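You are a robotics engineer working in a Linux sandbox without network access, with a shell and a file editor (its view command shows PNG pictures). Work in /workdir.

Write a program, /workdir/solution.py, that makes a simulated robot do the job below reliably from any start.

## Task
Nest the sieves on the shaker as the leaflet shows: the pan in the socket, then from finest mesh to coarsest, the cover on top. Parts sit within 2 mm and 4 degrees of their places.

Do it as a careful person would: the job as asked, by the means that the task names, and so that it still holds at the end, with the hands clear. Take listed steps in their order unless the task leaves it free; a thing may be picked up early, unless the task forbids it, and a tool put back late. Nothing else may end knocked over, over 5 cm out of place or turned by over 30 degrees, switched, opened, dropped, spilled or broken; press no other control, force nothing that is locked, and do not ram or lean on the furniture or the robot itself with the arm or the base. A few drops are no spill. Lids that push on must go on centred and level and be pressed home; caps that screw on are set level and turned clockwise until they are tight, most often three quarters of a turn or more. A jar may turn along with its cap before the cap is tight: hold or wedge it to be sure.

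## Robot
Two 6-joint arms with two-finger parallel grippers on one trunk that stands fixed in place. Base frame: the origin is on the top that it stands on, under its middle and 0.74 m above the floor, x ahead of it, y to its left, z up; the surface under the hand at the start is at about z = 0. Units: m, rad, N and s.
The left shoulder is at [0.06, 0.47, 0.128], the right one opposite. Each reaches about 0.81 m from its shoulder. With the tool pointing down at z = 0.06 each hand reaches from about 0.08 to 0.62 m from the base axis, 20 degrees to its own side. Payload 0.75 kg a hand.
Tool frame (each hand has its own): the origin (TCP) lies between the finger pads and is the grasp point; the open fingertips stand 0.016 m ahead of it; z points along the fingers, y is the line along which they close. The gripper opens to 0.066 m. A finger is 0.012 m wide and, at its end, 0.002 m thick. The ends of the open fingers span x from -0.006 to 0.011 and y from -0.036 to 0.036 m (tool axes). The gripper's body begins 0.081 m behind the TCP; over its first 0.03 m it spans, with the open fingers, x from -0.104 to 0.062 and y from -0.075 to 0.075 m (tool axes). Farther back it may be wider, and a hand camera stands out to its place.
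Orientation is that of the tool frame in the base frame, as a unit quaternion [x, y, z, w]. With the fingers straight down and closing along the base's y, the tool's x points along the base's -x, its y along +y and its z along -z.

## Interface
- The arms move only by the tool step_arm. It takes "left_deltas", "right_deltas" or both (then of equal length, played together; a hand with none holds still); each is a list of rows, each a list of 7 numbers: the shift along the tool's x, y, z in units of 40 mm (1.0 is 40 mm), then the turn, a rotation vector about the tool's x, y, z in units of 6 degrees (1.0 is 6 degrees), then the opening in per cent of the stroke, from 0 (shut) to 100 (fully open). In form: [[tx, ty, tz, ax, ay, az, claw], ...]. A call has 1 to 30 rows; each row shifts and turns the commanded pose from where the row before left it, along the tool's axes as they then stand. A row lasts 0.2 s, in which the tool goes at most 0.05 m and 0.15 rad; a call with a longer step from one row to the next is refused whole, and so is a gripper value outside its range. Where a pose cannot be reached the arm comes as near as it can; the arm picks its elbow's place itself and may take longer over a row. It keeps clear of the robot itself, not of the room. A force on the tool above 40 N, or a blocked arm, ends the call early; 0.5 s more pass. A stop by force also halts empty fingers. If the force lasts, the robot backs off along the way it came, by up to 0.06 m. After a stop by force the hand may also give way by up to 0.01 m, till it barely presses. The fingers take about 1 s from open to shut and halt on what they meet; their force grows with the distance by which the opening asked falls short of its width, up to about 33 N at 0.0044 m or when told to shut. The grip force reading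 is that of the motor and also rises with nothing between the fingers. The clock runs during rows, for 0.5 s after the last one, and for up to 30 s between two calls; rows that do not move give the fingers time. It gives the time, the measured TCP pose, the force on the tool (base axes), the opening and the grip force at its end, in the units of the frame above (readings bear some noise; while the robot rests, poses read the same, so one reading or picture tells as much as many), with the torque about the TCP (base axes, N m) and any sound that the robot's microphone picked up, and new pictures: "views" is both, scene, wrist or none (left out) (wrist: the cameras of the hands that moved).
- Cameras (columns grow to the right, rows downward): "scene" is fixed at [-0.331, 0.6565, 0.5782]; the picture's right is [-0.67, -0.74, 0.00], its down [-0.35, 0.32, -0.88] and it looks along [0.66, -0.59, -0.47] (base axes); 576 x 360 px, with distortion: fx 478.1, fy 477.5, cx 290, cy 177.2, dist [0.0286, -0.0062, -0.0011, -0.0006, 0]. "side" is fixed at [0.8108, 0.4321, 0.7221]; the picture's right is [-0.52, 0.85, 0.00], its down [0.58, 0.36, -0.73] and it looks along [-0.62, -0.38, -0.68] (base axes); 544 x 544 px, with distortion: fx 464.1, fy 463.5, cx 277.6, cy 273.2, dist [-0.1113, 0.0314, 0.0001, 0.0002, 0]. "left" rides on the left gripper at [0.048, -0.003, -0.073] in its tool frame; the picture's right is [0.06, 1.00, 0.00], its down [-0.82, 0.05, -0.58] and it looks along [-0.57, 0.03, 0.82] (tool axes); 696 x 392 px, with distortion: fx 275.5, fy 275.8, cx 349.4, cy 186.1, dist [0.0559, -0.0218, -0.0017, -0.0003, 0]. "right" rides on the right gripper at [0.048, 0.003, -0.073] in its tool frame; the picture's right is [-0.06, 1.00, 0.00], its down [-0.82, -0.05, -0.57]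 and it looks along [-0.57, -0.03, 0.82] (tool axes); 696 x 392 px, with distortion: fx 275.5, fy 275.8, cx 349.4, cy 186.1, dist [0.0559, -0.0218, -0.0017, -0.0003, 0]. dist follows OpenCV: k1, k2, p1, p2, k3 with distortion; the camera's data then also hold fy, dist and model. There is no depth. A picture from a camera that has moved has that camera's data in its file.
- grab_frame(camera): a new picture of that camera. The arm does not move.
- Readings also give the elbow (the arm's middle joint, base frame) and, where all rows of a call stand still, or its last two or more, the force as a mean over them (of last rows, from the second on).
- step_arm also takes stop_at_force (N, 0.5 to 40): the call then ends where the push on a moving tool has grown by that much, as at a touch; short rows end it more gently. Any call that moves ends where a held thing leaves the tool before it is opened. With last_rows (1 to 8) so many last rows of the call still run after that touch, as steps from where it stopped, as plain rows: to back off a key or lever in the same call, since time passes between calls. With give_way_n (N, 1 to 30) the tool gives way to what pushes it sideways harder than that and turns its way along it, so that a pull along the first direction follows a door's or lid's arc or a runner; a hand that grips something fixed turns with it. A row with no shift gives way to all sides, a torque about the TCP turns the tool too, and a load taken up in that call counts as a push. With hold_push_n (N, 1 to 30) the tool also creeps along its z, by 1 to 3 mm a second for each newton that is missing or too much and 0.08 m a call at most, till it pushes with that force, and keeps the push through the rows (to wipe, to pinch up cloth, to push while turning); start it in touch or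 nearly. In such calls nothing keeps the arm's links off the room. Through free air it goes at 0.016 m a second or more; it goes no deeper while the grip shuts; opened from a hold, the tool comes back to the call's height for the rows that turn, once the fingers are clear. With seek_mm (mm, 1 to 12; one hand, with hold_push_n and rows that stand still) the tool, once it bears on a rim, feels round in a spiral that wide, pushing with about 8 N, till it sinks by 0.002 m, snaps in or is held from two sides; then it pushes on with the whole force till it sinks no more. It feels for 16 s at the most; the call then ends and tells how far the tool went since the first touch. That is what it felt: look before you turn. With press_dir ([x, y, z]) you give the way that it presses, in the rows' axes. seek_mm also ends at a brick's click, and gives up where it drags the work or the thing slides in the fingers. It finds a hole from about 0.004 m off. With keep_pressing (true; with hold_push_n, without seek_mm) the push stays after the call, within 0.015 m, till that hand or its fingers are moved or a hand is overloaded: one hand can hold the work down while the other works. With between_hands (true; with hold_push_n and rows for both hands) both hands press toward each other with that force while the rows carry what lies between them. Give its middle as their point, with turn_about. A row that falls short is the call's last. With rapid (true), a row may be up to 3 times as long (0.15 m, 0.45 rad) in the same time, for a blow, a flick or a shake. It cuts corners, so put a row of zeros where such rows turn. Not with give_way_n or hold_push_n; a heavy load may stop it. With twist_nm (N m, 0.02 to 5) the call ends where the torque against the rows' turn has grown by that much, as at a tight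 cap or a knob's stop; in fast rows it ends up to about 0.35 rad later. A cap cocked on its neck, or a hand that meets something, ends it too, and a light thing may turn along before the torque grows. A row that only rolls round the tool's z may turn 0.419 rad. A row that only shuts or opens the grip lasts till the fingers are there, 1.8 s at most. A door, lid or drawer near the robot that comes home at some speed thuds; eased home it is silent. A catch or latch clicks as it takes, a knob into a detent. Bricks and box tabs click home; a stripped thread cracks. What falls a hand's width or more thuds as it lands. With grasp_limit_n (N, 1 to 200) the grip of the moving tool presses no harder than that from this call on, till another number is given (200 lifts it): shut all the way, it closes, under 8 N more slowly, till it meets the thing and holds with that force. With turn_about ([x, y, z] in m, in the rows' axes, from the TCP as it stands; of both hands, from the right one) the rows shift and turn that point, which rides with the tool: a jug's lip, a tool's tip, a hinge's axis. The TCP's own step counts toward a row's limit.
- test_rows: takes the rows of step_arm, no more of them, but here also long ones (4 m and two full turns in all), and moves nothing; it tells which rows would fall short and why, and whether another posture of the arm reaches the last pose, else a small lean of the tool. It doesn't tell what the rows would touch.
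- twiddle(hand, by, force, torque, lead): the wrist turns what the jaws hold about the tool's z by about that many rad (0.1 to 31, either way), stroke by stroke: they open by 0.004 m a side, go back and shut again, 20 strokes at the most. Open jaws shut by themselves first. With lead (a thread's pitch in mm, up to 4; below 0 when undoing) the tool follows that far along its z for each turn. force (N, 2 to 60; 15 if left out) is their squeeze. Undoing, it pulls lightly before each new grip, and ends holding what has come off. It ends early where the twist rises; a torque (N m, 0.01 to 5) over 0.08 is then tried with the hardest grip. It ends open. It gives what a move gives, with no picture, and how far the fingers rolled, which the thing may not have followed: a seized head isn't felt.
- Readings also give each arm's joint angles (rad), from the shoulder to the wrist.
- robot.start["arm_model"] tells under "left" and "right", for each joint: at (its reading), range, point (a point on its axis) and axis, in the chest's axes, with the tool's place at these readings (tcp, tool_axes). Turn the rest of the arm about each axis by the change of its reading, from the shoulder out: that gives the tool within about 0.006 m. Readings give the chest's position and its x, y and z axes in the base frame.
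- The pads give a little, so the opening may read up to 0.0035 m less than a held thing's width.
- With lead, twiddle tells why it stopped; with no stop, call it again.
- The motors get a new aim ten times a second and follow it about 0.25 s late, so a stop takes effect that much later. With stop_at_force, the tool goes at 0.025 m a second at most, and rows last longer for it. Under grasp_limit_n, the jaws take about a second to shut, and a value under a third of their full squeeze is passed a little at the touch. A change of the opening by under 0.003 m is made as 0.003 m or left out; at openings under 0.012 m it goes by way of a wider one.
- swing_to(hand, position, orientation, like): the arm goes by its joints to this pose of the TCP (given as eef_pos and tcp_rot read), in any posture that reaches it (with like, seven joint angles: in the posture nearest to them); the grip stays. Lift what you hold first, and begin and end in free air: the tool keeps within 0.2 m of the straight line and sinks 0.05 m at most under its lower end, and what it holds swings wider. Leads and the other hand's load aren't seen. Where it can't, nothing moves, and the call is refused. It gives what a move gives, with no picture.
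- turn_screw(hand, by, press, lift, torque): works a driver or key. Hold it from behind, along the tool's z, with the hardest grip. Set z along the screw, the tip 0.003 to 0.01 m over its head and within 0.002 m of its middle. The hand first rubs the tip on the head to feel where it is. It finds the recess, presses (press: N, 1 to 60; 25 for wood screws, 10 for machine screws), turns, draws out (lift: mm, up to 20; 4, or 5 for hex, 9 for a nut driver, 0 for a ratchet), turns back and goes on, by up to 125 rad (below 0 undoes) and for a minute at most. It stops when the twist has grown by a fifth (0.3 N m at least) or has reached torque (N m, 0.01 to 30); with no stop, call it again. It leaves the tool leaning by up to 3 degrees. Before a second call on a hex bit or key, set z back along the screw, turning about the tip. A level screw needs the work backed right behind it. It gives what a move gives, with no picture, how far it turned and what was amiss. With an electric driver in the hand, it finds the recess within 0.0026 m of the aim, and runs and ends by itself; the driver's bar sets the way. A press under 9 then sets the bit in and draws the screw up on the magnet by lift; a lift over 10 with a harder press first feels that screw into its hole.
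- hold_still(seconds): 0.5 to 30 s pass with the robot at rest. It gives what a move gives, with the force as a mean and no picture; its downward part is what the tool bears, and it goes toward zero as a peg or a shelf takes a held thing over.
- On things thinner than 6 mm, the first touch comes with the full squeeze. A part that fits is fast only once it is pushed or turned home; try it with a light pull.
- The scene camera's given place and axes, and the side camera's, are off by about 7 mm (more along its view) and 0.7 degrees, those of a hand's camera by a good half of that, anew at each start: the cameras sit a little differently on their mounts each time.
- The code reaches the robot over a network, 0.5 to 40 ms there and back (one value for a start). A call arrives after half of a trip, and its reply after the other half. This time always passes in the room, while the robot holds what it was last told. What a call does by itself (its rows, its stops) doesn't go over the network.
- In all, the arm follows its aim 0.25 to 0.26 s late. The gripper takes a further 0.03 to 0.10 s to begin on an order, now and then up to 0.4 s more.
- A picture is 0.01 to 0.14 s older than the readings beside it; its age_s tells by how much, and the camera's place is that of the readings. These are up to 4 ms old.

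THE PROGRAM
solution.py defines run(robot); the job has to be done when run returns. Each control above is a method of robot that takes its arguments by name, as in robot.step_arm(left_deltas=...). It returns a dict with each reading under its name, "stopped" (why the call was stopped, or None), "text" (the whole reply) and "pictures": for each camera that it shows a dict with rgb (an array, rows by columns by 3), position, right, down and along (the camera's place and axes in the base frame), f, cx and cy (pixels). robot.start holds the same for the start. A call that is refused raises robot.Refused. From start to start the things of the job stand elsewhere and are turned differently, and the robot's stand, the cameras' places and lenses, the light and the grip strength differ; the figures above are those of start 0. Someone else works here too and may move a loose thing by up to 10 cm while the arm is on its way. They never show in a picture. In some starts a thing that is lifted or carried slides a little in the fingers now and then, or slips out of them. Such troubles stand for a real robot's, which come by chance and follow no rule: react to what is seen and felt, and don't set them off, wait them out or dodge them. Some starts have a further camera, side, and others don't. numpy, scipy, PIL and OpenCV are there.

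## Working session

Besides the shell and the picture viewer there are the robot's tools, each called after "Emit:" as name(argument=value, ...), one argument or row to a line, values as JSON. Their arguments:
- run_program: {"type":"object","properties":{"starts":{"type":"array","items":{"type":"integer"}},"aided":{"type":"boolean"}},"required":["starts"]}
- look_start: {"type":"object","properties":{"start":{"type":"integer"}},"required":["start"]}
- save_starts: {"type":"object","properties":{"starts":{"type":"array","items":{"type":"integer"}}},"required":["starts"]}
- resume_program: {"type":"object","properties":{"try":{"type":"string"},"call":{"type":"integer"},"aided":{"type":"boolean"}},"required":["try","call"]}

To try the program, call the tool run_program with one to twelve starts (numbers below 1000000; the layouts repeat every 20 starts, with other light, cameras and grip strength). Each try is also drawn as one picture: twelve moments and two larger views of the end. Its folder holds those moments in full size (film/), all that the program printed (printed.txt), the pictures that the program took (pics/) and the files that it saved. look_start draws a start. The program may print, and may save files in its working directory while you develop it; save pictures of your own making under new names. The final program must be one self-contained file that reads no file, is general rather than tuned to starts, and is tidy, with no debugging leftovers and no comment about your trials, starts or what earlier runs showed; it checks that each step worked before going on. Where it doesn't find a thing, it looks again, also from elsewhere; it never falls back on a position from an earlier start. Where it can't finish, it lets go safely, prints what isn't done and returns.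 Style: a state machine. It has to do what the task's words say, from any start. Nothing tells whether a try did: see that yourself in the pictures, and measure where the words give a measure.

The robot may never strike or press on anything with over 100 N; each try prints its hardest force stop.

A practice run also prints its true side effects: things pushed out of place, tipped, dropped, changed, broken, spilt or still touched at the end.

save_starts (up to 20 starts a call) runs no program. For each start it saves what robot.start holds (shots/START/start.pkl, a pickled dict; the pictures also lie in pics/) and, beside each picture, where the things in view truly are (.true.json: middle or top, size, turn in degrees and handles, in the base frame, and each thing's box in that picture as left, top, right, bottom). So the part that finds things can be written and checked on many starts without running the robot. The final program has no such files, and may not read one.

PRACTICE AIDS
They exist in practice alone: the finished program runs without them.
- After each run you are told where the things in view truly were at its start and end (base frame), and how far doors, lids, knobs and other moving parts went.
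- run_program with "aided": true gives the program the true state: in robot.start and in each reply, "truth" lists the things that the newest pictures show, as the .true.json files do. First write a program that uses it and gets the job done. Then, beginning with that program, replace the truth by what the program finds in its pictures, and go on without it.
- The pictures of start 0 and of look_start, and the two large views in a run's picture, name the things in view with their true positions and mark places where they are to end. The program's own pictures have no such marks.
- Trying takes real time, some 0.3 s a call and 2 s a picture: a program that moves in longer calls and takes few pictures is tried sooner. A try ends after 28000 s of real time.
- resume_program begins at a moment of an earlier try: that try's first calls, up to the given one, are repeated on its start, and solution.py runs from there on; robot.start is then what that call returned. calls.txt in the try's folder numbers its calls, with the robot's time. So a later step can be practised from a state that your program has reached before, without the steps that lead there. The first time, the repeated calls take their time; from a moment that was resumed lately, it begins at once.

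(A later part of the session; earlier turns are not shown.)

```bash
cd /workdir; ls runs/002_start0 runs/002_start0/pics; cut -c1-200 runs/002_start0/printed.txt | head -75; head -5 runs/002_start0/calls.txt | cut -c1-300
```

```text
runs/002_start0:
calls.txt
film
film.png
log.pkl
pics
printed.txt
solution.py

runs/002_start0/pics:
000_left.json
000_left.png
000_right.json
000_right.png
000_scene.json
000_scene.png
000_side.json
000_side.png
004_left.json
004_left.png
004_scene.json
004_scene.png
005_right.json
005_right.png
005_scene.json
005_scene.png
006_right.json
006_right.png
007_right.json
007_right.png
060_right.json
060_right.png
061_right.json
061_right.png
063_right.json
063_right.png
065_right.json
065_right.png
065_scene.json
065_scene.png
066_right.json
066_right.png
067_right.json
067_right.png
068_right.json
068_right.png
069_right.json
069_right.png
zero right t 0.7 cmd [ 0.345  -0.0803  0.2392] err mm [0.1 0.  0. ] rot [0. 0. 0.] F [-0.1, -0.7, -0.2] None 0.066
zero right t 1.5 cmd [ 0.345  -0.0803  0.2392] err mm [0.1 0.  0. ] rot [0. 0. 0.] F [-0.1, -0.4, 0.0] None 0.066
zero right t 2.2 cmd [ 0.345  -0.0803  0.2392] err mm [0.1 0.  0. ] rot [0. 0. 0.] F [0.2, 0.1, -0.3] None 0.066
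time_s: 2.2
left_eef_pos: [0.3096, 0.1737, 0.2409]
left_tcp_rot: [0.001, 1.0, 0.003, -0.003]
left_wrist_force: [-1.5, 1.7, -1.0]
left_mean force: [-0.82, 1.2, -0.94]
left_torque: [-0.07, -0.03, -0.05]
left_opening: 0.066
left_gripper_force: 0.0
left_joint angles: [0.871, 0.103, 0.0, 1.4, 0.0, 1.648, 0.867]
left_elbow: [0.1181, 0.4011, 0.42]
right_eef_pos: [0.3451, -0.0803, 0.2392]
right_tcp_rot: [0.0, 1.0, -0.006, -0.004]
right_wrist_force: [0.2, 0.1, -0.3]
right_mean force: [0.24, 0.12, -0.16]
right_torque: [0.0, 0.02, -0.03]
right_opening: 0.066
right_gripper_force: 0.0
right_joint angles: [0.939, 0.497, 0.0, 0.819, -0.002, 1.84, 0.939]
right_elbow: [0.1751, -0.312, 0.3629]
right joints allow a turn about the tool's z of: [2.094, -3.84]
chest position: [-0.0001, 0.0002, 0.1281]
chest axes: [[1.0, 0.0, 0.0], [0.0, 1.0, 0.0], [0.0, 0.0, 1.0]]
survey left t 3.8 cmd [0.25 0.22 0.27] err mm [ 3.4 -3.5 -4.5] rot [ 0.47 -0.04  0.01] F [2.6, -3.8, 0.8] None 0.066
survey right t 5.9 cmd [ 0.25 -0.27  0.27] err mm [ 2.6  3.  -2.6] rot [-0.05 -0.04 -0.22] F [3.1, 1.3, 1.1] None 0.066
above right t 7.9 cmd [ 0.237 -0.205  0.126] err mm [0.7 0.7 7.7] rot [ 1.03 -0.34 -0.11] F [0.3, -0.2, 2.5] None 0.066
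above right t 8.8 cmd [ 0.237 -0.205  0.076] err mm [1.2 1.  8.5] rot [ 0.92 -0.46 -0.11] F [-0.3, 0.6, 1.1] None 0.066
small0 right t 9.5 cmd [ 0.238 -0.205  0.076] err mm [0.3 1.3 6.7] rot [ 0.92 -0.46 -0.11] F [-1.4, -0.7, 2.2] None 0.066
small0 right t 10.2 cmd [ 0.239 -0.205  0.076] err mm [-0.5  0.7  5.6] rot [ 0.8  -0.34 -0.11] F [-0.8, -0.6, 1.5] None 0.066
small0 right t 11.0 cmd [ 0.24  -0.205  0.076] err mm [-1.2  0.5  5.6] rot [ 0.8  -0.34 -0.11] F [-0.3, -0.9, 0.7] None 0.066
small0 right t 11.7 cmd [ 0.241 -0.205  0.076] err mm [-1.4  0.2  4.8] rot [ 0.69 -0.34 -0.11] F [-0.8, -0.8, 0.6] None 0.066
small0 right t 12.4 cmd [ 0.242 -0.205  0.076] err mm [-1.8 -0.6  4.3] rot [ 0.57 -0.34 -0.11] F [-1.5, -2.3, 0.2] None 0.066
small0 right t 13.1 cmd [ 0.243 -0.205  0.076] err mm [-1.5 -1.6  3.8] rot [ 0.46 -0.23 -0.11] F [-2.4, -3.1, 0.0] None 0.066
small0 right t 13.8 cmd [ 0.242 -0.205  0.076] err mm [-0.5 -1.6  3.8] rot [ 0.46 -0.23 -0.11] F [-0.8, -1.6, 0.0] None 0.066
small0 right t 14.6 cmd [ 0.241 -0.205  0.076] err mm [-0.3 -0.6  3.8] rot [ 0.46 -0.23 -0.11] F [-0.9, -2.2, 0.6] None 0.066
small0 right t 15.3 cmd [ 0.24  -0.205  0.076] err mm [ 0.5 -0.5  3.8] rot [ 0.46 -0.23 -0.11] F [-0.9, -0.1, 0.6] None 0.066
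small0 right t 16.0 cmd [ 0.239 -0.205  0.076] err mm [0.6 0.2 3.8] rot [ 0.46 -0.23 -0.11] F [0.5, -0.1, -0.1] None 0.066
small0 right t 16.7 cmd [ 0.238 -0.205  0.076] err mm [1.4 0.3 3.8] rot [ 0.46 -0.23 -0.11] F [-1.0, 0.3, 0.6] None 0.066
small0 right t 17.4 cmd [ 0.237 -0.205  0.076] err mm [1.4 0.8 4. ] rot [ 0.46 -0.23 -0.11] F [0.8, 0.8, 1.8] None 0.066
small0 right t 18.1 cmd [ 0.236 -0.205  0.076] err mm [2.  1.  3.9] rot [ 0.46 -0.23 -0.11] F [0.6, 0.4, 1.8] None 0.066
small0 right t 18.9 cmd [ 0.235 -0.205  0.076] err mm [2.  0.9 3.1] rot [ 0.34 -0.23 -0.11] F [0.9, 0.8, 1.0] None 0.066
small0 right t 19.6 cmd [ 0.237 -0.205  0.076] err mm [0.2 1.1 3.1] rot [ 0.46 -0.23 -0.11] F [0.3, 1.0, 0.5] None 0.066
small1 right t 20.3 cmd [ 0.237 -0.204  0.076] err mm [0.2 0.1 3.1] rot [ 0.46 -0.23 -0.11] F [0.3, 0.5, 0.2] None 0.066
small1 right t 21.0 cmd [ 0.237 -0.203  0.076] err mm [ 0.2 -0.8  3.1] rot [ 0.46 -0.23 -0.11] F [-0.2, -0.8, 1.4] None 0.066
small1 right t 21.7 cmd [ 0.237 -0.202  0.076] err mm [ 0.2 -1.8  3.1] rot [ 0.46 -0.23 -0.11] F [-0.8, -1.6, -0.5] None 0.066
small1 right t 22.4 cmd [ 0.237 -0.201  0.076] err mm [-0.5 -2.6  3.2] rot [ 0.46 -0.23 -0.11] F [-1.1, -2.9, -0.2] None 0.066
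small1 right t 23.2 cmd [ 0.237 -0.2    0.076] err mm [-1.2 -2.9  2.7] rot [ 0.34 -0.23 -0.11] F [-1.4, -1.8, -0.3] None 0.066
small1 right t 23.9 cmd [ 0.237 -0.199  0.076] err mm [-0.7 -1.8  3.2] rot [ 0.57 -0.34 -0.11] F [-2.4, -2.6, -0.7] None 0.066
small1 right t 24.6 cmd [ 0.237 -0.2    0.076] err mm [-0.7 -0.7  3.1] rot [ 0.46 -0.34 -0.11] F [-0.7, -0.9, 0.5] None 0.066
small1 right t 25.3 cmd [ 0.237 -0.201  0.076] err mm [-0.7  0.3  3.1] rot [ 0.46 -0.34 -0.11] F [-1.0, -0.9, 1.0] None 0.066
small1 right t 26.0 cmd [ 0.237 -0.202  0.076] err mm [-0.2  1.   3.1] rot [ 0.46 -0.34 -0.11] F [0.0, 0.2, 1.3] None 0.066
small1 right t 26.8 cmd [ 0.237 -0.203  0.076] err mm [-0.2  1.9  3.1] rot [ 0.46 -0.34 -0.11] F [0.4, 1.7, 0.5] None 0.066
small1 right t 27.5 cmd [ 0.237 -0.204  0.076] err mm [0.2 1.5 2.6] rot [ 0.46 -0.23 -0.11] F [0.4, 1.7, 1.7] None 0.066
small1 right t 28.2 cmd [ 0.237 -0.205  0.076] err mm [-0.2  1.8  1.9] rot [ 0.34 -0.11 -0.11] F [1.3, 1.4, 0.8] None 0.066
small1 right t 28.9 cmd [ 0.237 -0.206  0.076] err mm [0.4 1.9 1.6] rot [ 0.34 -0.11 -0.11] F [1.5, 1.5, 0.8] None 0.066
small1 right t 29.6 cmd [ 0.237 -0.207  0.076] err mm [-0.1  2.   0.6] rot [ 0.11  0.   -0.11] F [1.9, 2.8, 1.5] None 0.066
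small1 right t 30.3 cmd [ 0.237 -0.205  0.076] err mm [-0.1  0.   0.6] rot [ 0.11  0.   -0.11] F [0.7, 1.1, 0.2] None 0.066
small2 right t 31.1 cmd [ 0.237 -0.205  0.077] err mm [-0.1  0.  -0.4] rot [ 0.11  0.   -0.11] F [-0.3, -0.3, -0.7] None 0.066
small2 right t 31.8 cmd [ 0.237 -0.205  0.078] err mm [-0.3 -0.3 -1.4] rot [ 0.11  0.11 -0.11] F [-1.0, -1.0, -0.8] None 0.066
small2 right t 32.5 cmd [ 0.237 -0.205  0.079] err mm [-0.6 -1.  -2.3] rot [-0.11  0.23 -0.11] F [0.0, -0.6, -0.6] None 0.066
small2 right t 33.2 cmd [ 0.237 -0.205  0.08 ] err mm [-1.1 -1.6 -3.4] rot [-0.34  0.34 -0.11] F [-0.6, -0.9, -1.9] None 0.066
small2 right t 33.9 cmd [ 0.237 -0.205  0.081] err mm [-1.3 -1.9 -4.2] rot [-0.46  0.46 -0.11] F [-1.6, -0.9, -2.3] None 0.066
small2 right t 34.6 cmd [ 0.237 -0.205  0.082] err mm [-1.4 -2.1 -5.1] rot [-0.46  0.46 -0.11] F [-0.5, -0.5, -1.9] None 0.066
small2 right t 35.4 cmd [ 0.237 -0.205  0.081] err mm [-1.4 -2.1 -4.1] rot [-0.46  0.46 -0.11] F [-0.5, -0.7, -2.8] None 0.066
small2 right t 36.1 cmd [ 0.237 -0.205  0.08 ] err mm [-1.4 -2.1 -3.1] rot [-0.46  0.46 -0.11] F [-0.2, 0.7, -0.6] None 0.066
small2 right t 36.8 cmd [ 0.237 -0.205  0.079] err mm [-1.3 -1.9 -2.1] rot [-0.46  0.46 -0.11] F [-0.3, 0.0, -0.2] None 0.066
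small2 right t 37.5 cmd [ 0.237 -0.205  0.078] err mm [-1.2 -1.8 -1.1] rot [-0.34  0.34 -0.11] F [0.4, -0.2, -1.2] None 0.066
small2 right t 38.2 cmd [ 0.237 -0.205  0.077] err mm [-0.5 -0.4  0. ] rot [ 0.    0.11 -0.11] F [-0.3, 0.1, -0.4] None 0.066
small2 right t 39.0 cmd [ 0.237 -0.205  0.076] err mm [-0.1  0.1  1. ] rot [ 0.11  0.   -0.11] F [0.4, 1.1, 0.4] None 0.066
small2 right t 39.7 cmd [ 0.237 -0.205  0.075] err mm [0.  0.1 1.9] rot [ 0.11  0.   -0.11] F [0.2, 1.5, 0.6] None 0.066
small2 right t 40.4 cmd [ 0.237 -0.205  0.074] err mm [0.7 1.  3. ] rot [ 0.34 -0.23 -0.11] F [0.9, 0.7, 1.7] None 0.066
small2 right t 41.1 cmd [ 0.237 -0.205  0.076] err mm [0.8 1.1 1. ] rot [ 0.46 -0.23 -0.11] F [1.1, 1.2, -0.6] None 0.066
side right t 42.8 cmd [ 0.167 -0.205  0.086] err mm [ 1.2  2.3 -0.1] rot [ 0.28 -0.27 -0.16] F [0.8, 2.0, -0.1] None 0.066
1 0.7 s step_arm
2 1.5 s step_arm
3 2.2 s step_arm
4 3.8 s step_arm
5 5.9 s step_arm
```

View /workdir/runs/002_start0/film.png

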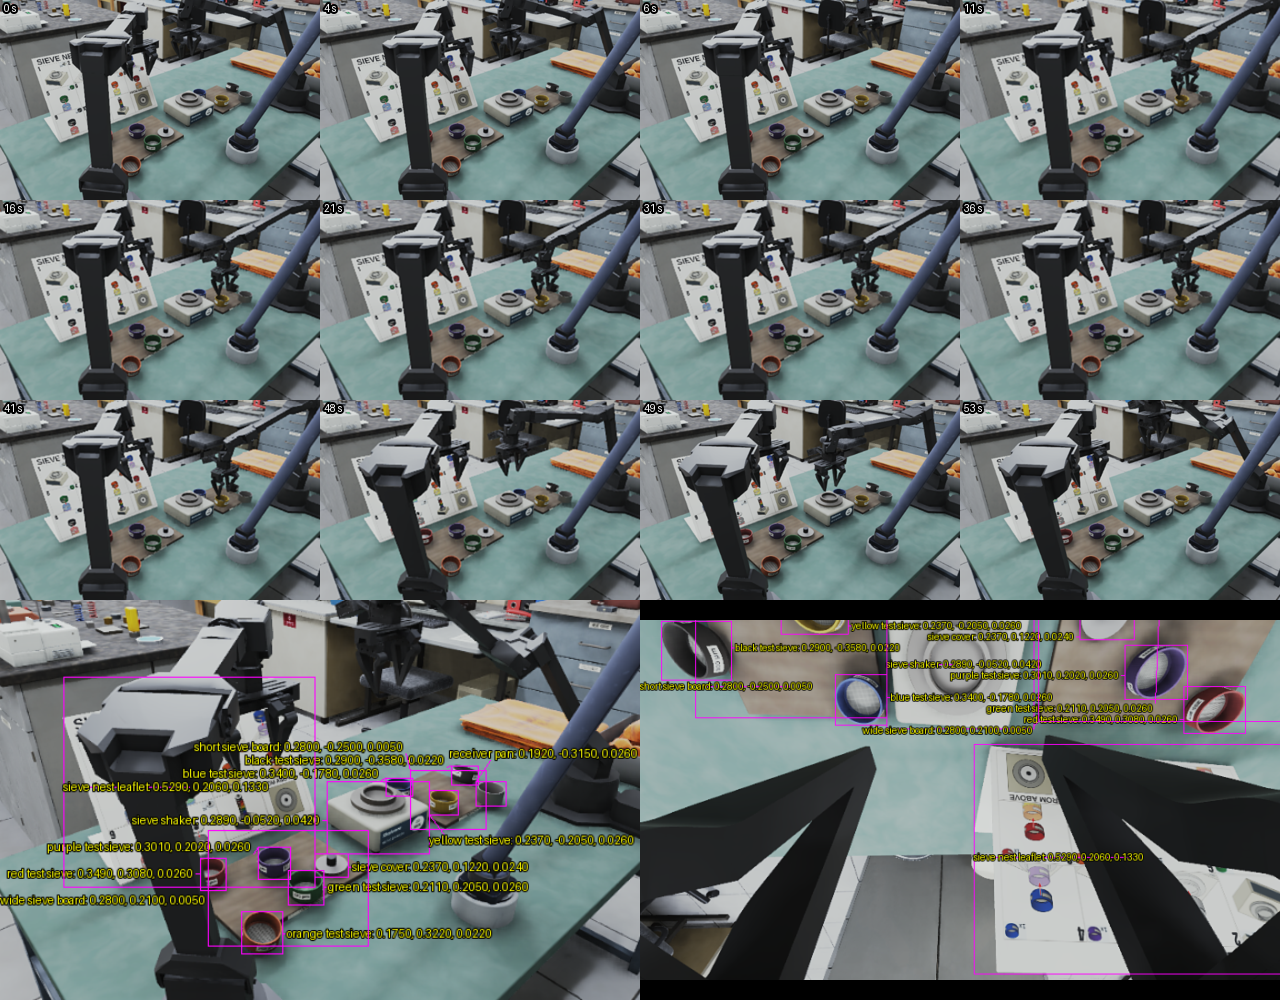

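```bash
cd /workdir; cat > dev/mont.py <<'E'
import sys,cv2,numpy as np
def mont(ims,cols=2,scale=1.0):
    h=max(i.shape[0] for i in ims); w=max(i.shape[1] for i in ims)
    out=np.zeros((h*((len(ims)+cols-1)//cols),w*cols,3),np.uint8)
    for k,i in enumerate(ims): out[k//cols*h:k//cols*h+i.shape[0],k%cols*w:k%cols*w+i.shape[1]]=i
    return cv2.resize(out,None,fx=scale,fy=scale,interpolation=cv2.INTER_CUBIC if scale>1 else cv2.INTER_AREA) if scale!=1 else out
if __name__=='__main__':
    out,cols,scale=sys.argv[1],int(sys.argv[2]),float(sys.argv[3])
    ims=[]
    for f in sys.argv[4:]:
        i=cv2.imread(f); cv2.putText(i,f.split('/')[-1][:-4],(4,i.shape[0]-6),0,0.5,(0,255,255),1); ims.append(i)
    cv2.imwrite(out,mont(ims,cols,scale))
E
P=runs/002_start0/pics; python3 dev/mont.py tmp/a.png 2 1.1 $P/004_left.png $P/005_right.png $P/006_right.png $P/007_right.png $P/060_right.png $P/063_right.png $P/065_right.png $P/066_right.png; sed -n 54,70p runs/002_start0/calls.txt
```

```text
54 44.5 s step_arm
55 46.1 s step_arm
56 47.9 s step_arm
57 49.0 s step_arm
58 50.5 s step_arm
59 51.5 s step_arm
60 52.2 s step_arm
61 52.9 s step_arm
```

View /workdir/tmp/a.png

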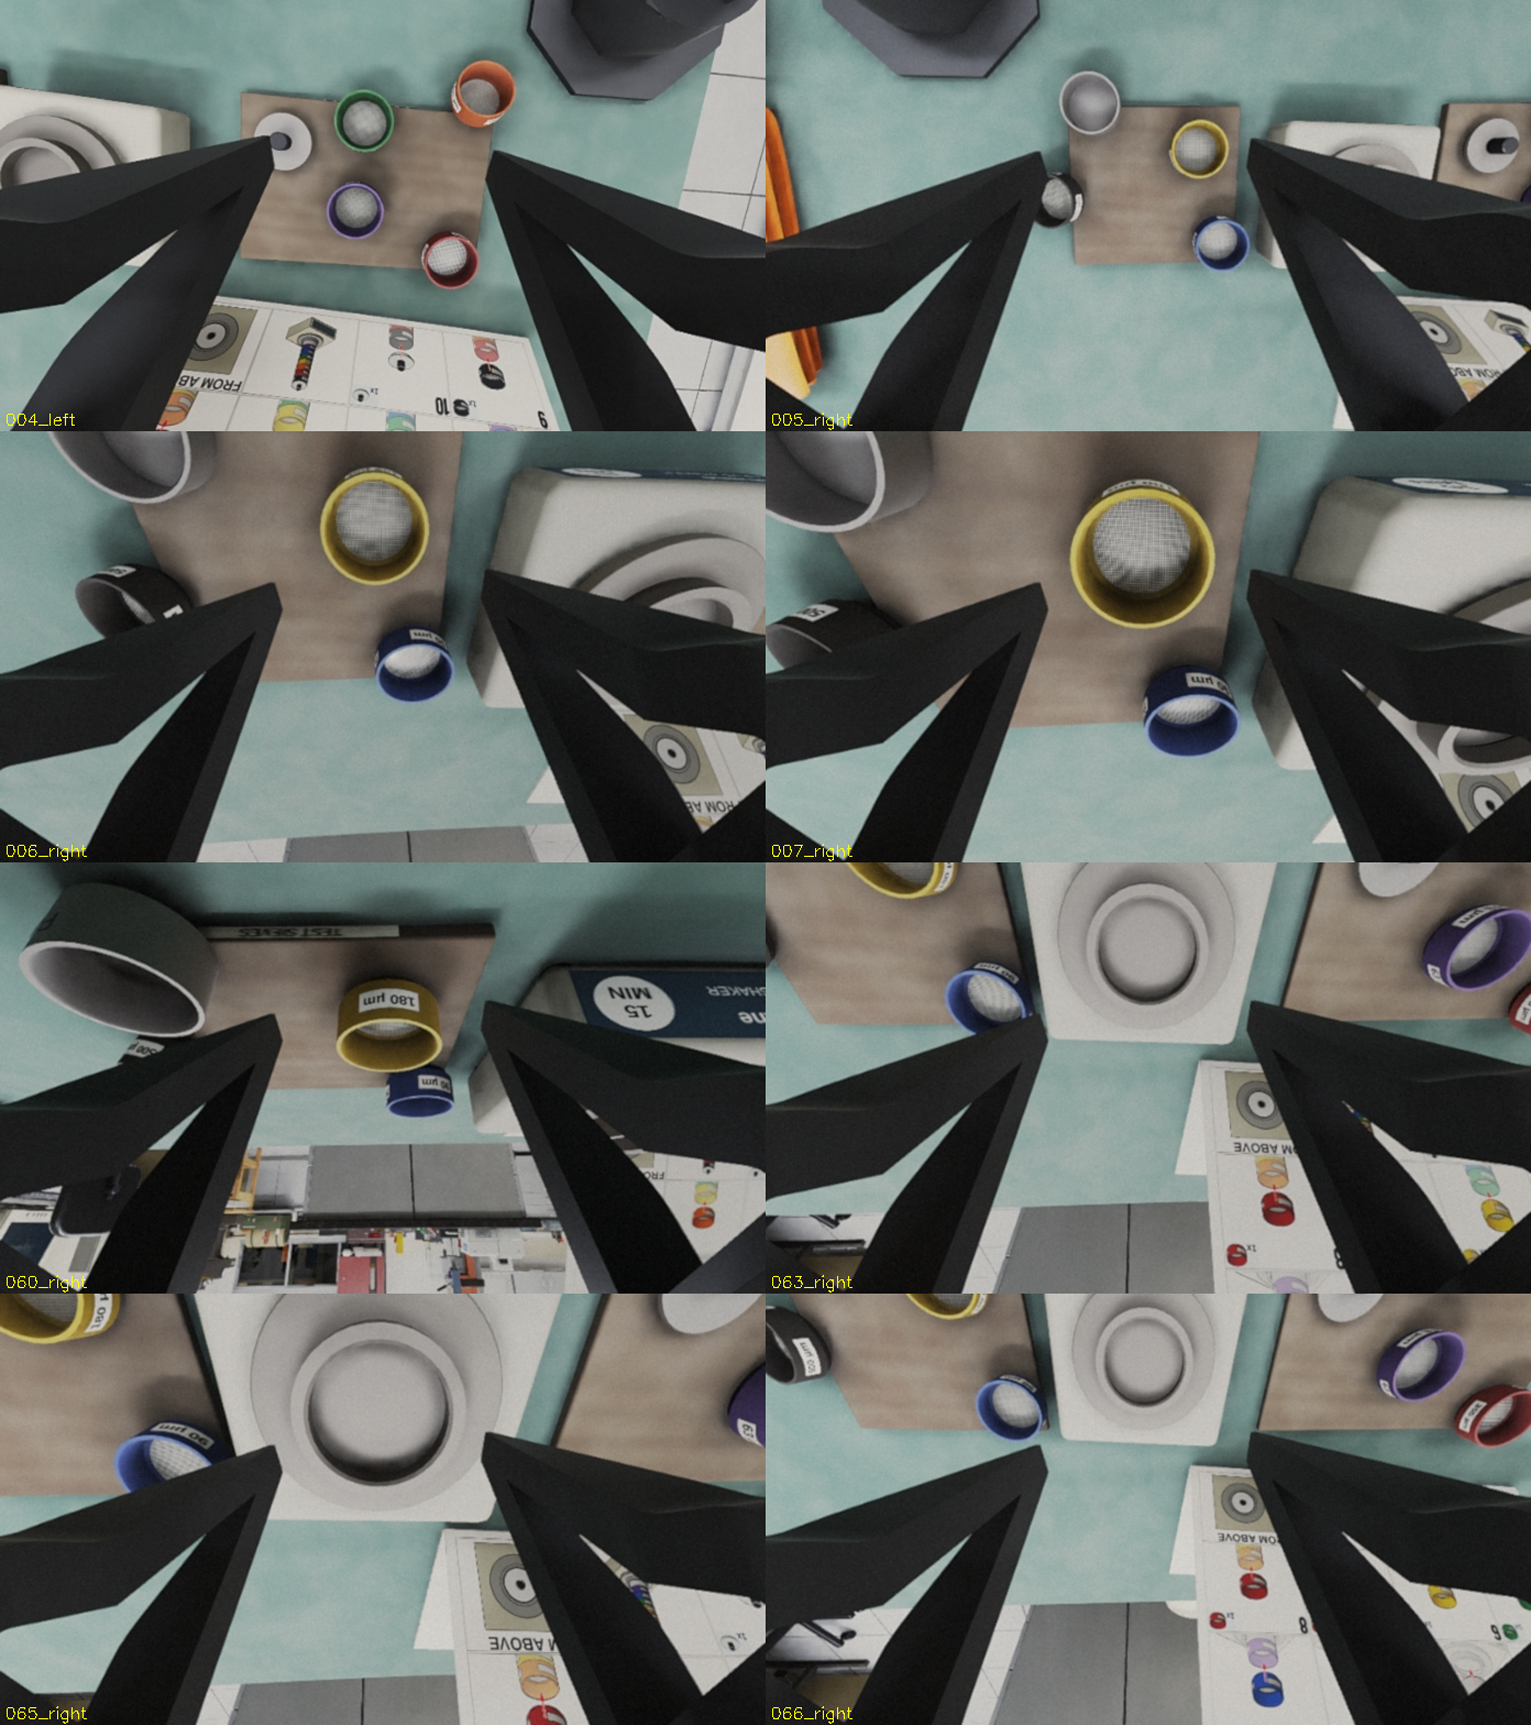

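```bash
cd /workdir; cat > dev/lib0.py <<'E'
import numpy as np, pickle, time
from scipy.spatial.transform import Rotation as Rot
np.set_printoptions(precision=4, suppress=True, linewidth=200)
DOWN=np.diag([-1.,1,-1])
J6=[0,1,3,4,5,6]
def rv(v): return Rot.from_rotvec(v).as_matrix()
def lg(R): return Rot.from_matrix(R).as_rotvec()
def ori(az,tilt): return rv([0,0,np.radians(az)])@rv([0,-np.radians(tilt),0])@DOWN
def pose(r,h): return np.array(r[h+'_eef_pos']), Rot.from_quat(r[h+'_tcp_rot']).as_matrix()
def rows_to(p0,R0,p1,R1,claw,step=0.03,turn=0.1):
    w=lg(R0.T@R1)
    n=max(1,int(np.ceil(max(np.linalg.norm(p1-p0)/step,np.linalg.norm(w)/turn))))
    R=R0; out=[]
    for i in range(n):
        out.append(list(R.T@(p1-p0)/n/0.04)+list(w/n/np.radians(6))+[claw])
        R=R@rv(w/n)
    return [[float(x) for x in r] for r in out]
class Kin:
    def __init__(s,start,h):
        m=start['arm_model'][h]; c=np.array(start['chest position']); A=np.array(start['chest axes']).T
        s.q0=np.array(m['at'])[J6]; s.pt=np.array(m['point'])[J6]@A.T+c; s.ax=np.array(m['axis'])[J6]@A.T
        s.ax/=np.linalg.norm(s.ax,axis=1)[:,None]
        s.p=A@np.array(m['tcp'])+c; s.R=Rot.from_matrix(A@np.array(m['tool_axes']).T).as_matrix(); s.rng=np.array(m['range'])[J6]
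    def fk(s,q):
        R=np.eye(3); t=np.zeros(3); ax=[]; pt=[]
        for i in range(6):
            ax.append(R@s.ax[i]); pt.append(R@s.pt[i]+t)
            Q=rv(s.ax[i]*(q[i]-s.q0[i])); t=t+R@(s.pt[i]-Q@s.pt[i]); R=R@Q
        p=R@s.p+t; ax=np.array(ax)
        return p,R@s.R,np.vstack([np.cross(ax,p-np.array(pt)).T,ax.T])
    def ik(s,p,R,q):
        q=np.array(q,float)
        for i in range(30):
            a,B,J=s.fk(q); e=np.r_[p-a,lg(R@B.T)]
            if abs(e).max()<1e-6: break
            d=np.linalg.solve(J.T@J+1e-6*np.eye(6),J.T@e); q+=d*min(1,0.4/abs(d).max())
        return q
class Dev:
    def __init__(s,robot):
        s.robot=robot; s.r=robot.start; s.log=[dict(s.r,tag='start')]
        s.cmd={h:pose(s.r,h) for h in ('left','right')}; s.claw={'left':100,'right':100}
        s.kin={h:Kin(s.r,h) for h in s.cmd}
        s.T={t['name'].split()[0] if 'test' in t['name'] else t['name'].split()[-1]:t for t in s.r.get('truth',[])}
    def go(s,h,p=None,R=None,claw=None,views=None,tag='',step=0.03,hold=0,quiet=False,**k):
        p=s.cmd[h][0] if p is None else np.array(p,float); R=s.cmd[h][1] if R is None else R
        if claw is not None: s.claw[h]=claw
        rows=rows_to(*s.cmd[h],p,R,s.claw[h],step)+[[0,0,0,0,0,0,s.claw[h]]]*hold
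        while len(rows)>30:
            s.robot.step_arm(**{h+'_deltas':rows[:30]}); rows=rows[30:]
        a={h+'_deltas':rows}
        if views: a['views']=views
        r=s.r=s.robot.step_arm(**a,**k); s.cmd[h]=(p,R)
        pm,Rm=pose(r,h); q=np.array(r[h+'_joint angles'])[J6]
        J=s.kin[h].fk(q)[2]; dq=np.linalg.solve(J,np.r_[pm-p,lg(Rm@R.T)])
        if not quiet: print(tag,h,'t',r['time_s'],'cmd',p,'e',((pm-p)*1000).round(1),'dq',(dq*1000).round(1),'F',r[h+'_wrist_force'],r['stopped'],r[h+'_opening'],r[h+'_gripper_force'])
        s.log.append(dict(r,tag=tag,hand=h,cmd=(p,R)))
        return r
    def fine(s,h,p,R,n=2,**k):
        p=np.array(p,float); s.go(h,p,R,quiet=True)
        for i in range(n):
            pm,Rm=pose(s.r,h); c,C=s.cmd[h]
            s.go(h,c+(p-pm),R@Rm.T@C,quiet=i<n-1,**(k if i==n-1 else {}))
        print('   fine',((pose(s.r,h)[0]-p)*1000).round(1))
    def save(s): pickle.dump(s.log,open('log.pkl','wb'))
E
cat > dev/exp2.py <<'E'
def run(robot):
    d=Dev(robot); T=d.T
    try:
        h='right'
        c=np.array(T['yellow']['centre'])
        R=ori(40,25)
        d.go(h,c+[0,0,0.15],R)
        d.fine(h,c+[0,0,0.06],R,views='wrist',tag='above')
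        d.fine(h,c+[0,0,0.035],R,views='wrist',tag='above')
        d.fine(h,c+[0,0,0.012],R,views='wrist',tag='at')
        d.go(h,claw=0,hold=3,views='wrist',tag='shut')
        d.go(h,c+[0,0,0.06],views='wrist',tag='lift')
        d.go(h,c+[0,0,0.2],views='wrist',tag='lift')
        P=np.array([0.25,-0.03,0.22])
        d.go('left',[0.2,0.15,0.25],ori(-69,40))
        d.go(h,P,ori(67,25),views='both',tag='show')
        for tilt,dist,dz in ((55,0.06,-0.015),(55,0.045,-0.02),(75,0.05,-0.005),(90,0.05,0.0)):
            u=np.array([np.cos(np.radians(-69)),np.sin(np.radians(-69)),0])
            d.go('left',P-u*dist+[0,0,dz],ori(-69,tilt),views='wrist',tag='inspect')
        d.go('left',[0.2,0.15,0.25],ori(-69,40))
        rng=np.random.default_rng(0)
        k=d.kin[h]; q0=k.ik(*d.cmd[h],np.array(d.r[h+'_joint angles'])[J6])
        q=q0.copy()
        for i in range(80):
            q=q+rng.normal(size=6)*0.005-0.15*(q-q0)
            p,R,_=k.fk(q)
            d.go(h,p,R,tag='rand',quiet=True)
        d.go(h,c+[0,0,0.2],ori(40,25))
        d.go(h,c+[0,0,0.05],ori(40,25))
        d.go(h,c+[0,0,0.005],ori(40,25),step=0.005,views='wrist',tag='down')
        d.go(h,claw=100,hold=2,views='wrist',tag='open')
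        d.go(h,c+[0,0,0.2],ori(40,25),views='wrist')
    finally: d.save()
E
cat dev/lib0.py dev/exp2.py > solution.py
```

```text
(no output)
```

Emit:
run_program(
  starts=[0],
  aided=true,
)

```text
start 0: the program ran to its end; ended at 94 s after 105 calls; force stops 0; side effects: none; picture: runs/003_start0/film.png
truly, at the start (base frame, m): sieve shaker middle [0.289, -0.052, 0.042], turned -93.0 degrees; receiver pan middle [0.192, -0.315, 0.026], turned -58.0 degrees; purple test sieve middle [0.301, 0.202, 0.026], turned 176.0 degrees; blue test sieve middle [0.34, -0.178, 0.026], turned 6.0 degrees; green test sieve middle [0.211, 0.205, 0.026], turned -144.0 degrees; yellow test sieve middle [0.237, -0.205, 0.026], turned -90.0 degrees; orange test sieve middle [0.175, 0.322, 0.022], turned -109.0 degrees; red test sieve middle [0.349, 0.308, 0.026], turned 0.0 degrees; black test sieve middle [0.29, -0.358, 0.022], turned 42.0 degrees; sieve cover middle [0.237, 0.122, 0.024], turned -90.0 degrees; wide sieve board middle [0.28, 0.21, 0.005], turned -90.0 degrees; sieve nest leaflet middle [0.529, 0.206, 0.133], turned -95.0 degrees; short sieve board middle [0.28, -0.25, 0.005], turned -90.0 degrees
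truly, at the end (base frame, m): sieve shaker middle [0.289, -0.052, 0.042], turned -93.0 degrees; receiver pan middle [0.192, -0.315, 0.026], turned -58.0 degrees; purple test sieve middle [0.301, 0.202, 0.026], turned 176.0 degrees; blue test sieve middle [0.34, -0.178, 0.026], turned 6.0 degrees; green test sieve middle [0.211, 0.205, 0.026], turned -144.0 degrees; yellow test sieve middle [0.242, -0.204, 0.026], turned -92.0 degrees; orange test sieve middle [0.175, 0.322, 0.022], turned -109.0 degrees; red test sieve middle [0.349, 0.308, 0.026], turned 0.0 degrees; black test sieve middle [0.29, -0.358, 0.022], turned 42.0 degrees; sieve cover middle [0.237, 0.122, 0.024], turned -90.0 degrees; short sieve board middle [0.28, -0.25, 0.005], turned -90.0 degrees; wide sieve board middle [0.28, 0.21, 0.005], turned -90.0 degrees; sieve nest leaflet middle [0.529, 0.206, 0.133], turned -95.0 degrees
 e [1.6 2.3 5.7] dq [  7.  -12.7  -2.  -26.2  -4.6  29.2] F [1.0, 1.2, 1.5] None 0.066 0.1
   fine [ 0.3 -0.1 -1.5]
above right t 7.3 cmd [ 0.2344 -0.2068  0.0535] e [3.4 1.6 6.8] dq [ -0.7 -16.2  -3.  -24.3  -1.7  22.3] F [-0.1, -0.2, 1.9] None 0.066 0.0
   fine [ 0.8 -0.2 -0.7]
at right t 9.4 cmd [ 0.2341 -0.2076  0.0309] e [2.4 2.6 4.7] dq [-1.2 -8.8 -6.  -7.7 -0.6  4.1] F [-0.1, 2.4, 1.5] None 0.066 0.1
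   fine [-0.5  0.  -2.4]
shut right t 10.9 cmd [ 0.2341 -0.2076  0.0309] e [2.1 2.3 4.4] dq [  4.   -8.7  -3.3 -29.8  -0.4  37. ] F [1.6, 1.6, 1.0] None 0.0553 32.7
lift right t 11.9 cmd [ 0.237 -0.205  0.086] e [-2.5 -3.2 -7. ] dq [  8.1   8.4  17.8 -21.4 -11.2  26.5] F [-0.8, -0.3, -3.9] None 0.0553 32.9
lift right t 13.4 cmd [ 0.237 -0.205  0.226] e [-1.8 -1.1 -7.5] dq [ 11.    4.1  19.5 -14.3  -8.1  19.7] F [0.5, 0.5, -2.7] None 0.0553 32.8
 left t 16.7 cmd [0.2  0.15 0.25] e [ 1.1 -0.7 -2.7] dq [  9.5   9.3  -2.4 -27.9   2.4  29.7] F [1.8, -3.1, 0.5] None 0.066 0.1
show right t 18.4 cmd [ 0.25 -0.03  0.22] e [-0.8 -5.4  2. ] dq [  3.  -21.4  22.8 -16.1  -6.9  13.5] F [-0.7, -3.5, -2.8] None 0.0553 32.3
inspect left t 20.0 cmd [0.2285 0.026  0.205 ] e [-0.6  5.1  0.4] dq [  1.4 -15.5  13.2 -39.2   7.1  31.6] F [0.1, 3.0, -0.6] None 0.066 0.1
inspect left t 20.8 cmd [0.2339 0.012  0.2   ] e [-1.2  3.8 -0.1] dq [  3.7 -11.5  11.5 -44.9   4.7  36.1] F [-0.4, 3.4, -0.5] None 0.066 0.0
inspect left t 22.4 cmd [0.2321 0.0167 0.215 ] e [ 0.1 -2.6 -6.4] dq [  4.5  15.5  -9.5  25.9  15.7 -27.7] F [0.7, -2.6, 0.1] None 0.066 0.0
inspect left t 23.5 cmd [0.2321 0.0167 0.22  ] e [-1.3 -0.6  6.4] dq [  4.6 -12.3  -6.4   6.4  11.3 -11.7] F [0.7, 0.3, 1.6] None 0.066 0.1
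 left t 26.1 cmd [0.2  0.15 0.25] e [-0.9 -0.7 -7.2] dq [ 10.9   7.8  14.1 -18.4 -13.   16. ] F [0.2, 0.4, -2.1] None 0.066 0.0
 right t 86.7 cmd [ 0.237 -0.205  0.226] e [-0.9  3.7 -1.4] dq [ 11.2   6.7   0.9  -7.2 -11.    9.9] F [1.0, 2.3, 0.8] None 0.0553 32.5
 right t 88.4 cmd [ 0.237 -0.205  0.076] e [0.6 2.1 7.5] dq [  9.2 -18.   -4.8 -21.6   5.8  27.1] F [0.2, 0.3, 1.4] None 0.0553 32.5
down right t 90.7 cmd [ 0.237 -0.205  0.031] e [1.9 2.5 6.6] dq [  6.1 -16.3  -2.4 -34.9   2.3  39. ] F [0.3, -0.1, 1.0] None 0.0553 33.2
open right t 92.1 cmd [ 0.237 -0.205  0.031] e [1.6 2.2 6.1] dq [  6.8 -15.2  -2.4 -34.2   4.   38.9] F [-0.5, -1.4, 0.6] None 0.066 0.3
 right t 94.0 cmd [ 0.237 -0.205  0.226] e [-1.1  0.3 -7.7] dq [  6.    8.   16.9  -5.8 -12.8  11.3] F [0.3, -0.3, -0.8] None 0.066 0.1
```

```bash
cd /workdir; ls runs/003_start0/pics/*.png | xargs -n1 basename | tr '\n' ' '; cat > dev/an1.py <<'E'
import sys; sys.path.insert(0,'dev')
from lib0 import *
L=pickle.load(open('runs/003_start0/log.pkl','rb'))
k=Kin(L[0],'right')
qc=[];qm=[]
for l in L:
    if l['tag']=='rand':
        q=np.array(l['right_joint angles'])[J6]
        qc.append(k.ik(*l['cmd'],q)); qm.append(k.ik(*pose(l,'right'),q))
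print(q, qm[-1]-q)
qc=np.array(qc);qm=np.array(qm)
for i in range(1,30): print((np.diff(qc,axis=0)[i]*1000).round(1),(np.diff(qm,axis=0)[i]*1000).round(1),((qm-qc)[i+1]*1000).round(1))
e=(qm-qc)*1000; print(e.min(0),e.max(0))
E
python3 dev/an1.py; python3 - <<'E'
import pickle,cv2,sys
sys.path.insert(0,'/workdir/dev')
from mont import mont
L=pickle.load(open('/workdir/runs/003_start0/log.pkl','rb'))
ims=[l['pictures'][l['hand']]['rgb'][...,::-1].copy() for l in L[1:] if l.get('pictures')]
cv2.imwrite('/workdir/tmp/a.png',mont([ims[i] for i in (1,2,3,5,7,8,9,10)],2,1.1))
E
```

```text
000_left.png 000_right.png 000_scene.png 000_side.png 004_right.png 008_right.png 011_right.png 012_right.png 014_right.png 015_right.png 018_right.png 018_scene.png 019_left.png 020_left.png 021_left.png 022_left.png 119_right.png 120_right.png 122_right.png [ 1.159  0.127  1.513 -0.003  1.054  0.002] [-0.0009  0.0002  0.0012  0.0003  0.0006 -0.0031]
[-12.7  -1.7  -6.1  -2.8  -1.9  -1.8] [-8.1  1.2 -5.5  1.1  0.8 -6.8] [  4.9 -13.3  14.9  -5.6   3.    4.7]
[ 2.9  4.8  0.4  8.1 -2.2  1.8] [ 2.7  2.5 -0.9 -1.8 -4.5  7.8] [  4.7 -15.6  13.7 -15.6   0.7  10.7]
[ 4.9 -0.6 -2.7 -4.5 -0.9  0.9] [ 1.1  1.1 -0.7  2.7 -1.7 -5.3] [  0.8 -13.9  15.7  -8.3  -0.1   4.5]
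[-5.4 -2.   0.6  3.5  2.6  1.4] [-0.9  0.3 -5.9 -0.8  4.  -0.7] [  5.3 -11.6   9.2 -12.5   1.2   2.4]
[-2.8 -1.3  5.2  7.7 -5.1  7. ] [-1.5 -0.3 -0.1  7.2 -2.4  5.6] [  6.6 -10.6   3.9 -13.1   3.9   1. ]
[ 7.6  3.4  1.8 -2.5  9.2  8.2] [ 4.   0.1  2.1 -0.9  0.2 17.4] [  3.  -13.9   4.2 -11.5  -5.1  10.2]
[ 8.8  5.6  2.  -6.6  0.5  0.4] [ 6.1  4.4  0.2 -2.6  3.8 -2.3] [  0.3 -15.    2.3  -7.5  -1.8   7.5]
[-8.   0.1  2.1  3.9 -5.4 -6.2] [ -5.2   1.    0.9   4.9  -0.2 -11.2] [  3.1 -14.2   1.1  -6.6   3.5   2.5]
[-2.5 -7.7  8.3 -2.6  2.9 -3.3] [-1.  -1.   5.6 -0.2 -1.9 -0.9] [ 4.7 -7.5 -1.6 -4.1 -1.3  4.9]
[  7.9   5.9   1.5 -10.8   1.1   1.9] [ 1.7  1.8  2.3 -8.9  2.  -0.8] [ -1.5 -11.6  -0.8  -2.2  -0.4   2.2]
[ 3.8 -4.7  7.3 -4.7 -2.6  2.9] [ 4.4 -0.8  7.5 -2.3 -1.2  0.6] [-1.  -7.7 -0.6  0.3  1.  -0.2]
[-1.5  9.1 -2.  -0.6 -0.8 -7.7] [ 1.7  0.3  0.3 -5.  -2.1 -5.3] [  2.2 -16.5   1.8  -4.2  -0.3   2.2]
[-7.9  0.9  0.3  9.1 -2.6  7.4] [-1.3  1.  -0.3 -1.  -1.6 13.8] [  8.9 -16.4   1.2 -14.3   0.6   8.6]
[-1.8  5.5 -4.8 -2.4  2.8  3. ] [-5.2  4.7 -0.   0.9 -1.5 -1.5] [  5.4 -17.2   6.  -11.   -3.7   4.1]
[ 0.7 -6.1 -8.7 -5.4  3.7  2.3] [-1.2  2.9 -5.3 -4.2  8.9  7.3] [ 3.5 -8.2  9.4 -9.8  1.6  9.1]
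[-1.  -7.7  3.7 -3.9 -3.   0.1] [-0.1 -1.3  2.2 -0.6 -5.3  0.1] [ 4.3 -1.8  7.9 -6.5 -0.8  9.1]
[-11.3   0.8  -4.1   3.6   0.7  -2. ] [-10.   -0.5  -3.2   2.4   1.8  -6.2] [ 5.6 -3.1  8.8 -7.7  0.4  4.8]
[ 5.1 -5.1  6.5  6.1  5.2  3.1] [ 0.6  0.4 -0.2  6.7 -0.2  3.2] [ 1.1  2.4  2.1 -7.2 -5.   4.9]
[ 4.8  3.7 -1.2 -5.5 -0.5 -7. ] [ 4.9 -0.7  0.8 -3.7 -0.6 -1.4] [ 1.2 -2.   4.  -5.3 -5.1 10.6]
[-6.9  0.2 -4.2 -2.7 -5.  -0.8] [ -6.2  -0.2  -0.2  -1.    0.9 -10.4] [ 2.  -2.5  8.1 -3.5  0.7  0.9]
[ 3.   5.5 -0.8  8.   8.   3.8] [ 2.2  1.2 -1.7  2.1  1.2  1.6] [ 1.2 -6.8  7.2 -9.5 -6.1 -1.3]
[-11.1   4.2   1.1   3.7   1.7  -0.6] [-5.2 -0.3  0.2  0.7  4.6  4.8] [  7.1 -11.4   6.3 -12.6  -3.2   4.2]
[  4.   -4.4 -10.3   0.5  -4.5   2.9] [-0.2 -0.2 -2.4  4.  -2.5  0.4] [ 2.9 -7.2 14.2 -9.1 -1.2  1.6]
[  0.4  -1.5  -3.5  -1.6   0.2 -10.3] [-0.9  0.3 -1.9  1.6 -2.8 -8.7] [ 1.7 -5.4 15.8 -6.  -4.2  3.3]
[  3.3  -2.2  -4.7 -10.8   2.8  -2.8] [ 2.7 -0.7 -5.8 -9.5 -0.1 -1.4] [ 1.1 -3.9 14.6 -4.7 -7.1  4.7]
[-1.4 -2.5 11.1  2.6  0.2 -8.4] [ 0.4  0.6 -1.3 -1.2  4.7 -5.6] [ 2.9 -0.7  2.3 -8.4 -2.6  7.5]
[9.7 3.6 5.7 2.7 4.3 2.2] [ 5.5  0.3  2.4  4.4  1.5 -2. ] [-1.4 -4.1 -1.  -6.7 -5.4  3.3]
[  3.1  -2.3  -7.9   7.2 -10.6  -1.2] [ 3.5 -0.2  0.6  7.  -0.4 -1.3] [-0.9 -2.   7.5 -6.9  4.8  3.2]
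[-1.5 -6.4  3.7 -0.  -1.5  2.8] [ 3.3  0.8 -0.1 -4.  -3.9  4.5] [  3.9   5.2   3.7 -10.9   2.4   4.9]
[ -1.5083 -17.2319  -1.9226 -16.9747  -9.9444  -1.4458] [ 8.9249 16.4139 17.9045  0.2537  9.1281 14.8708]
```

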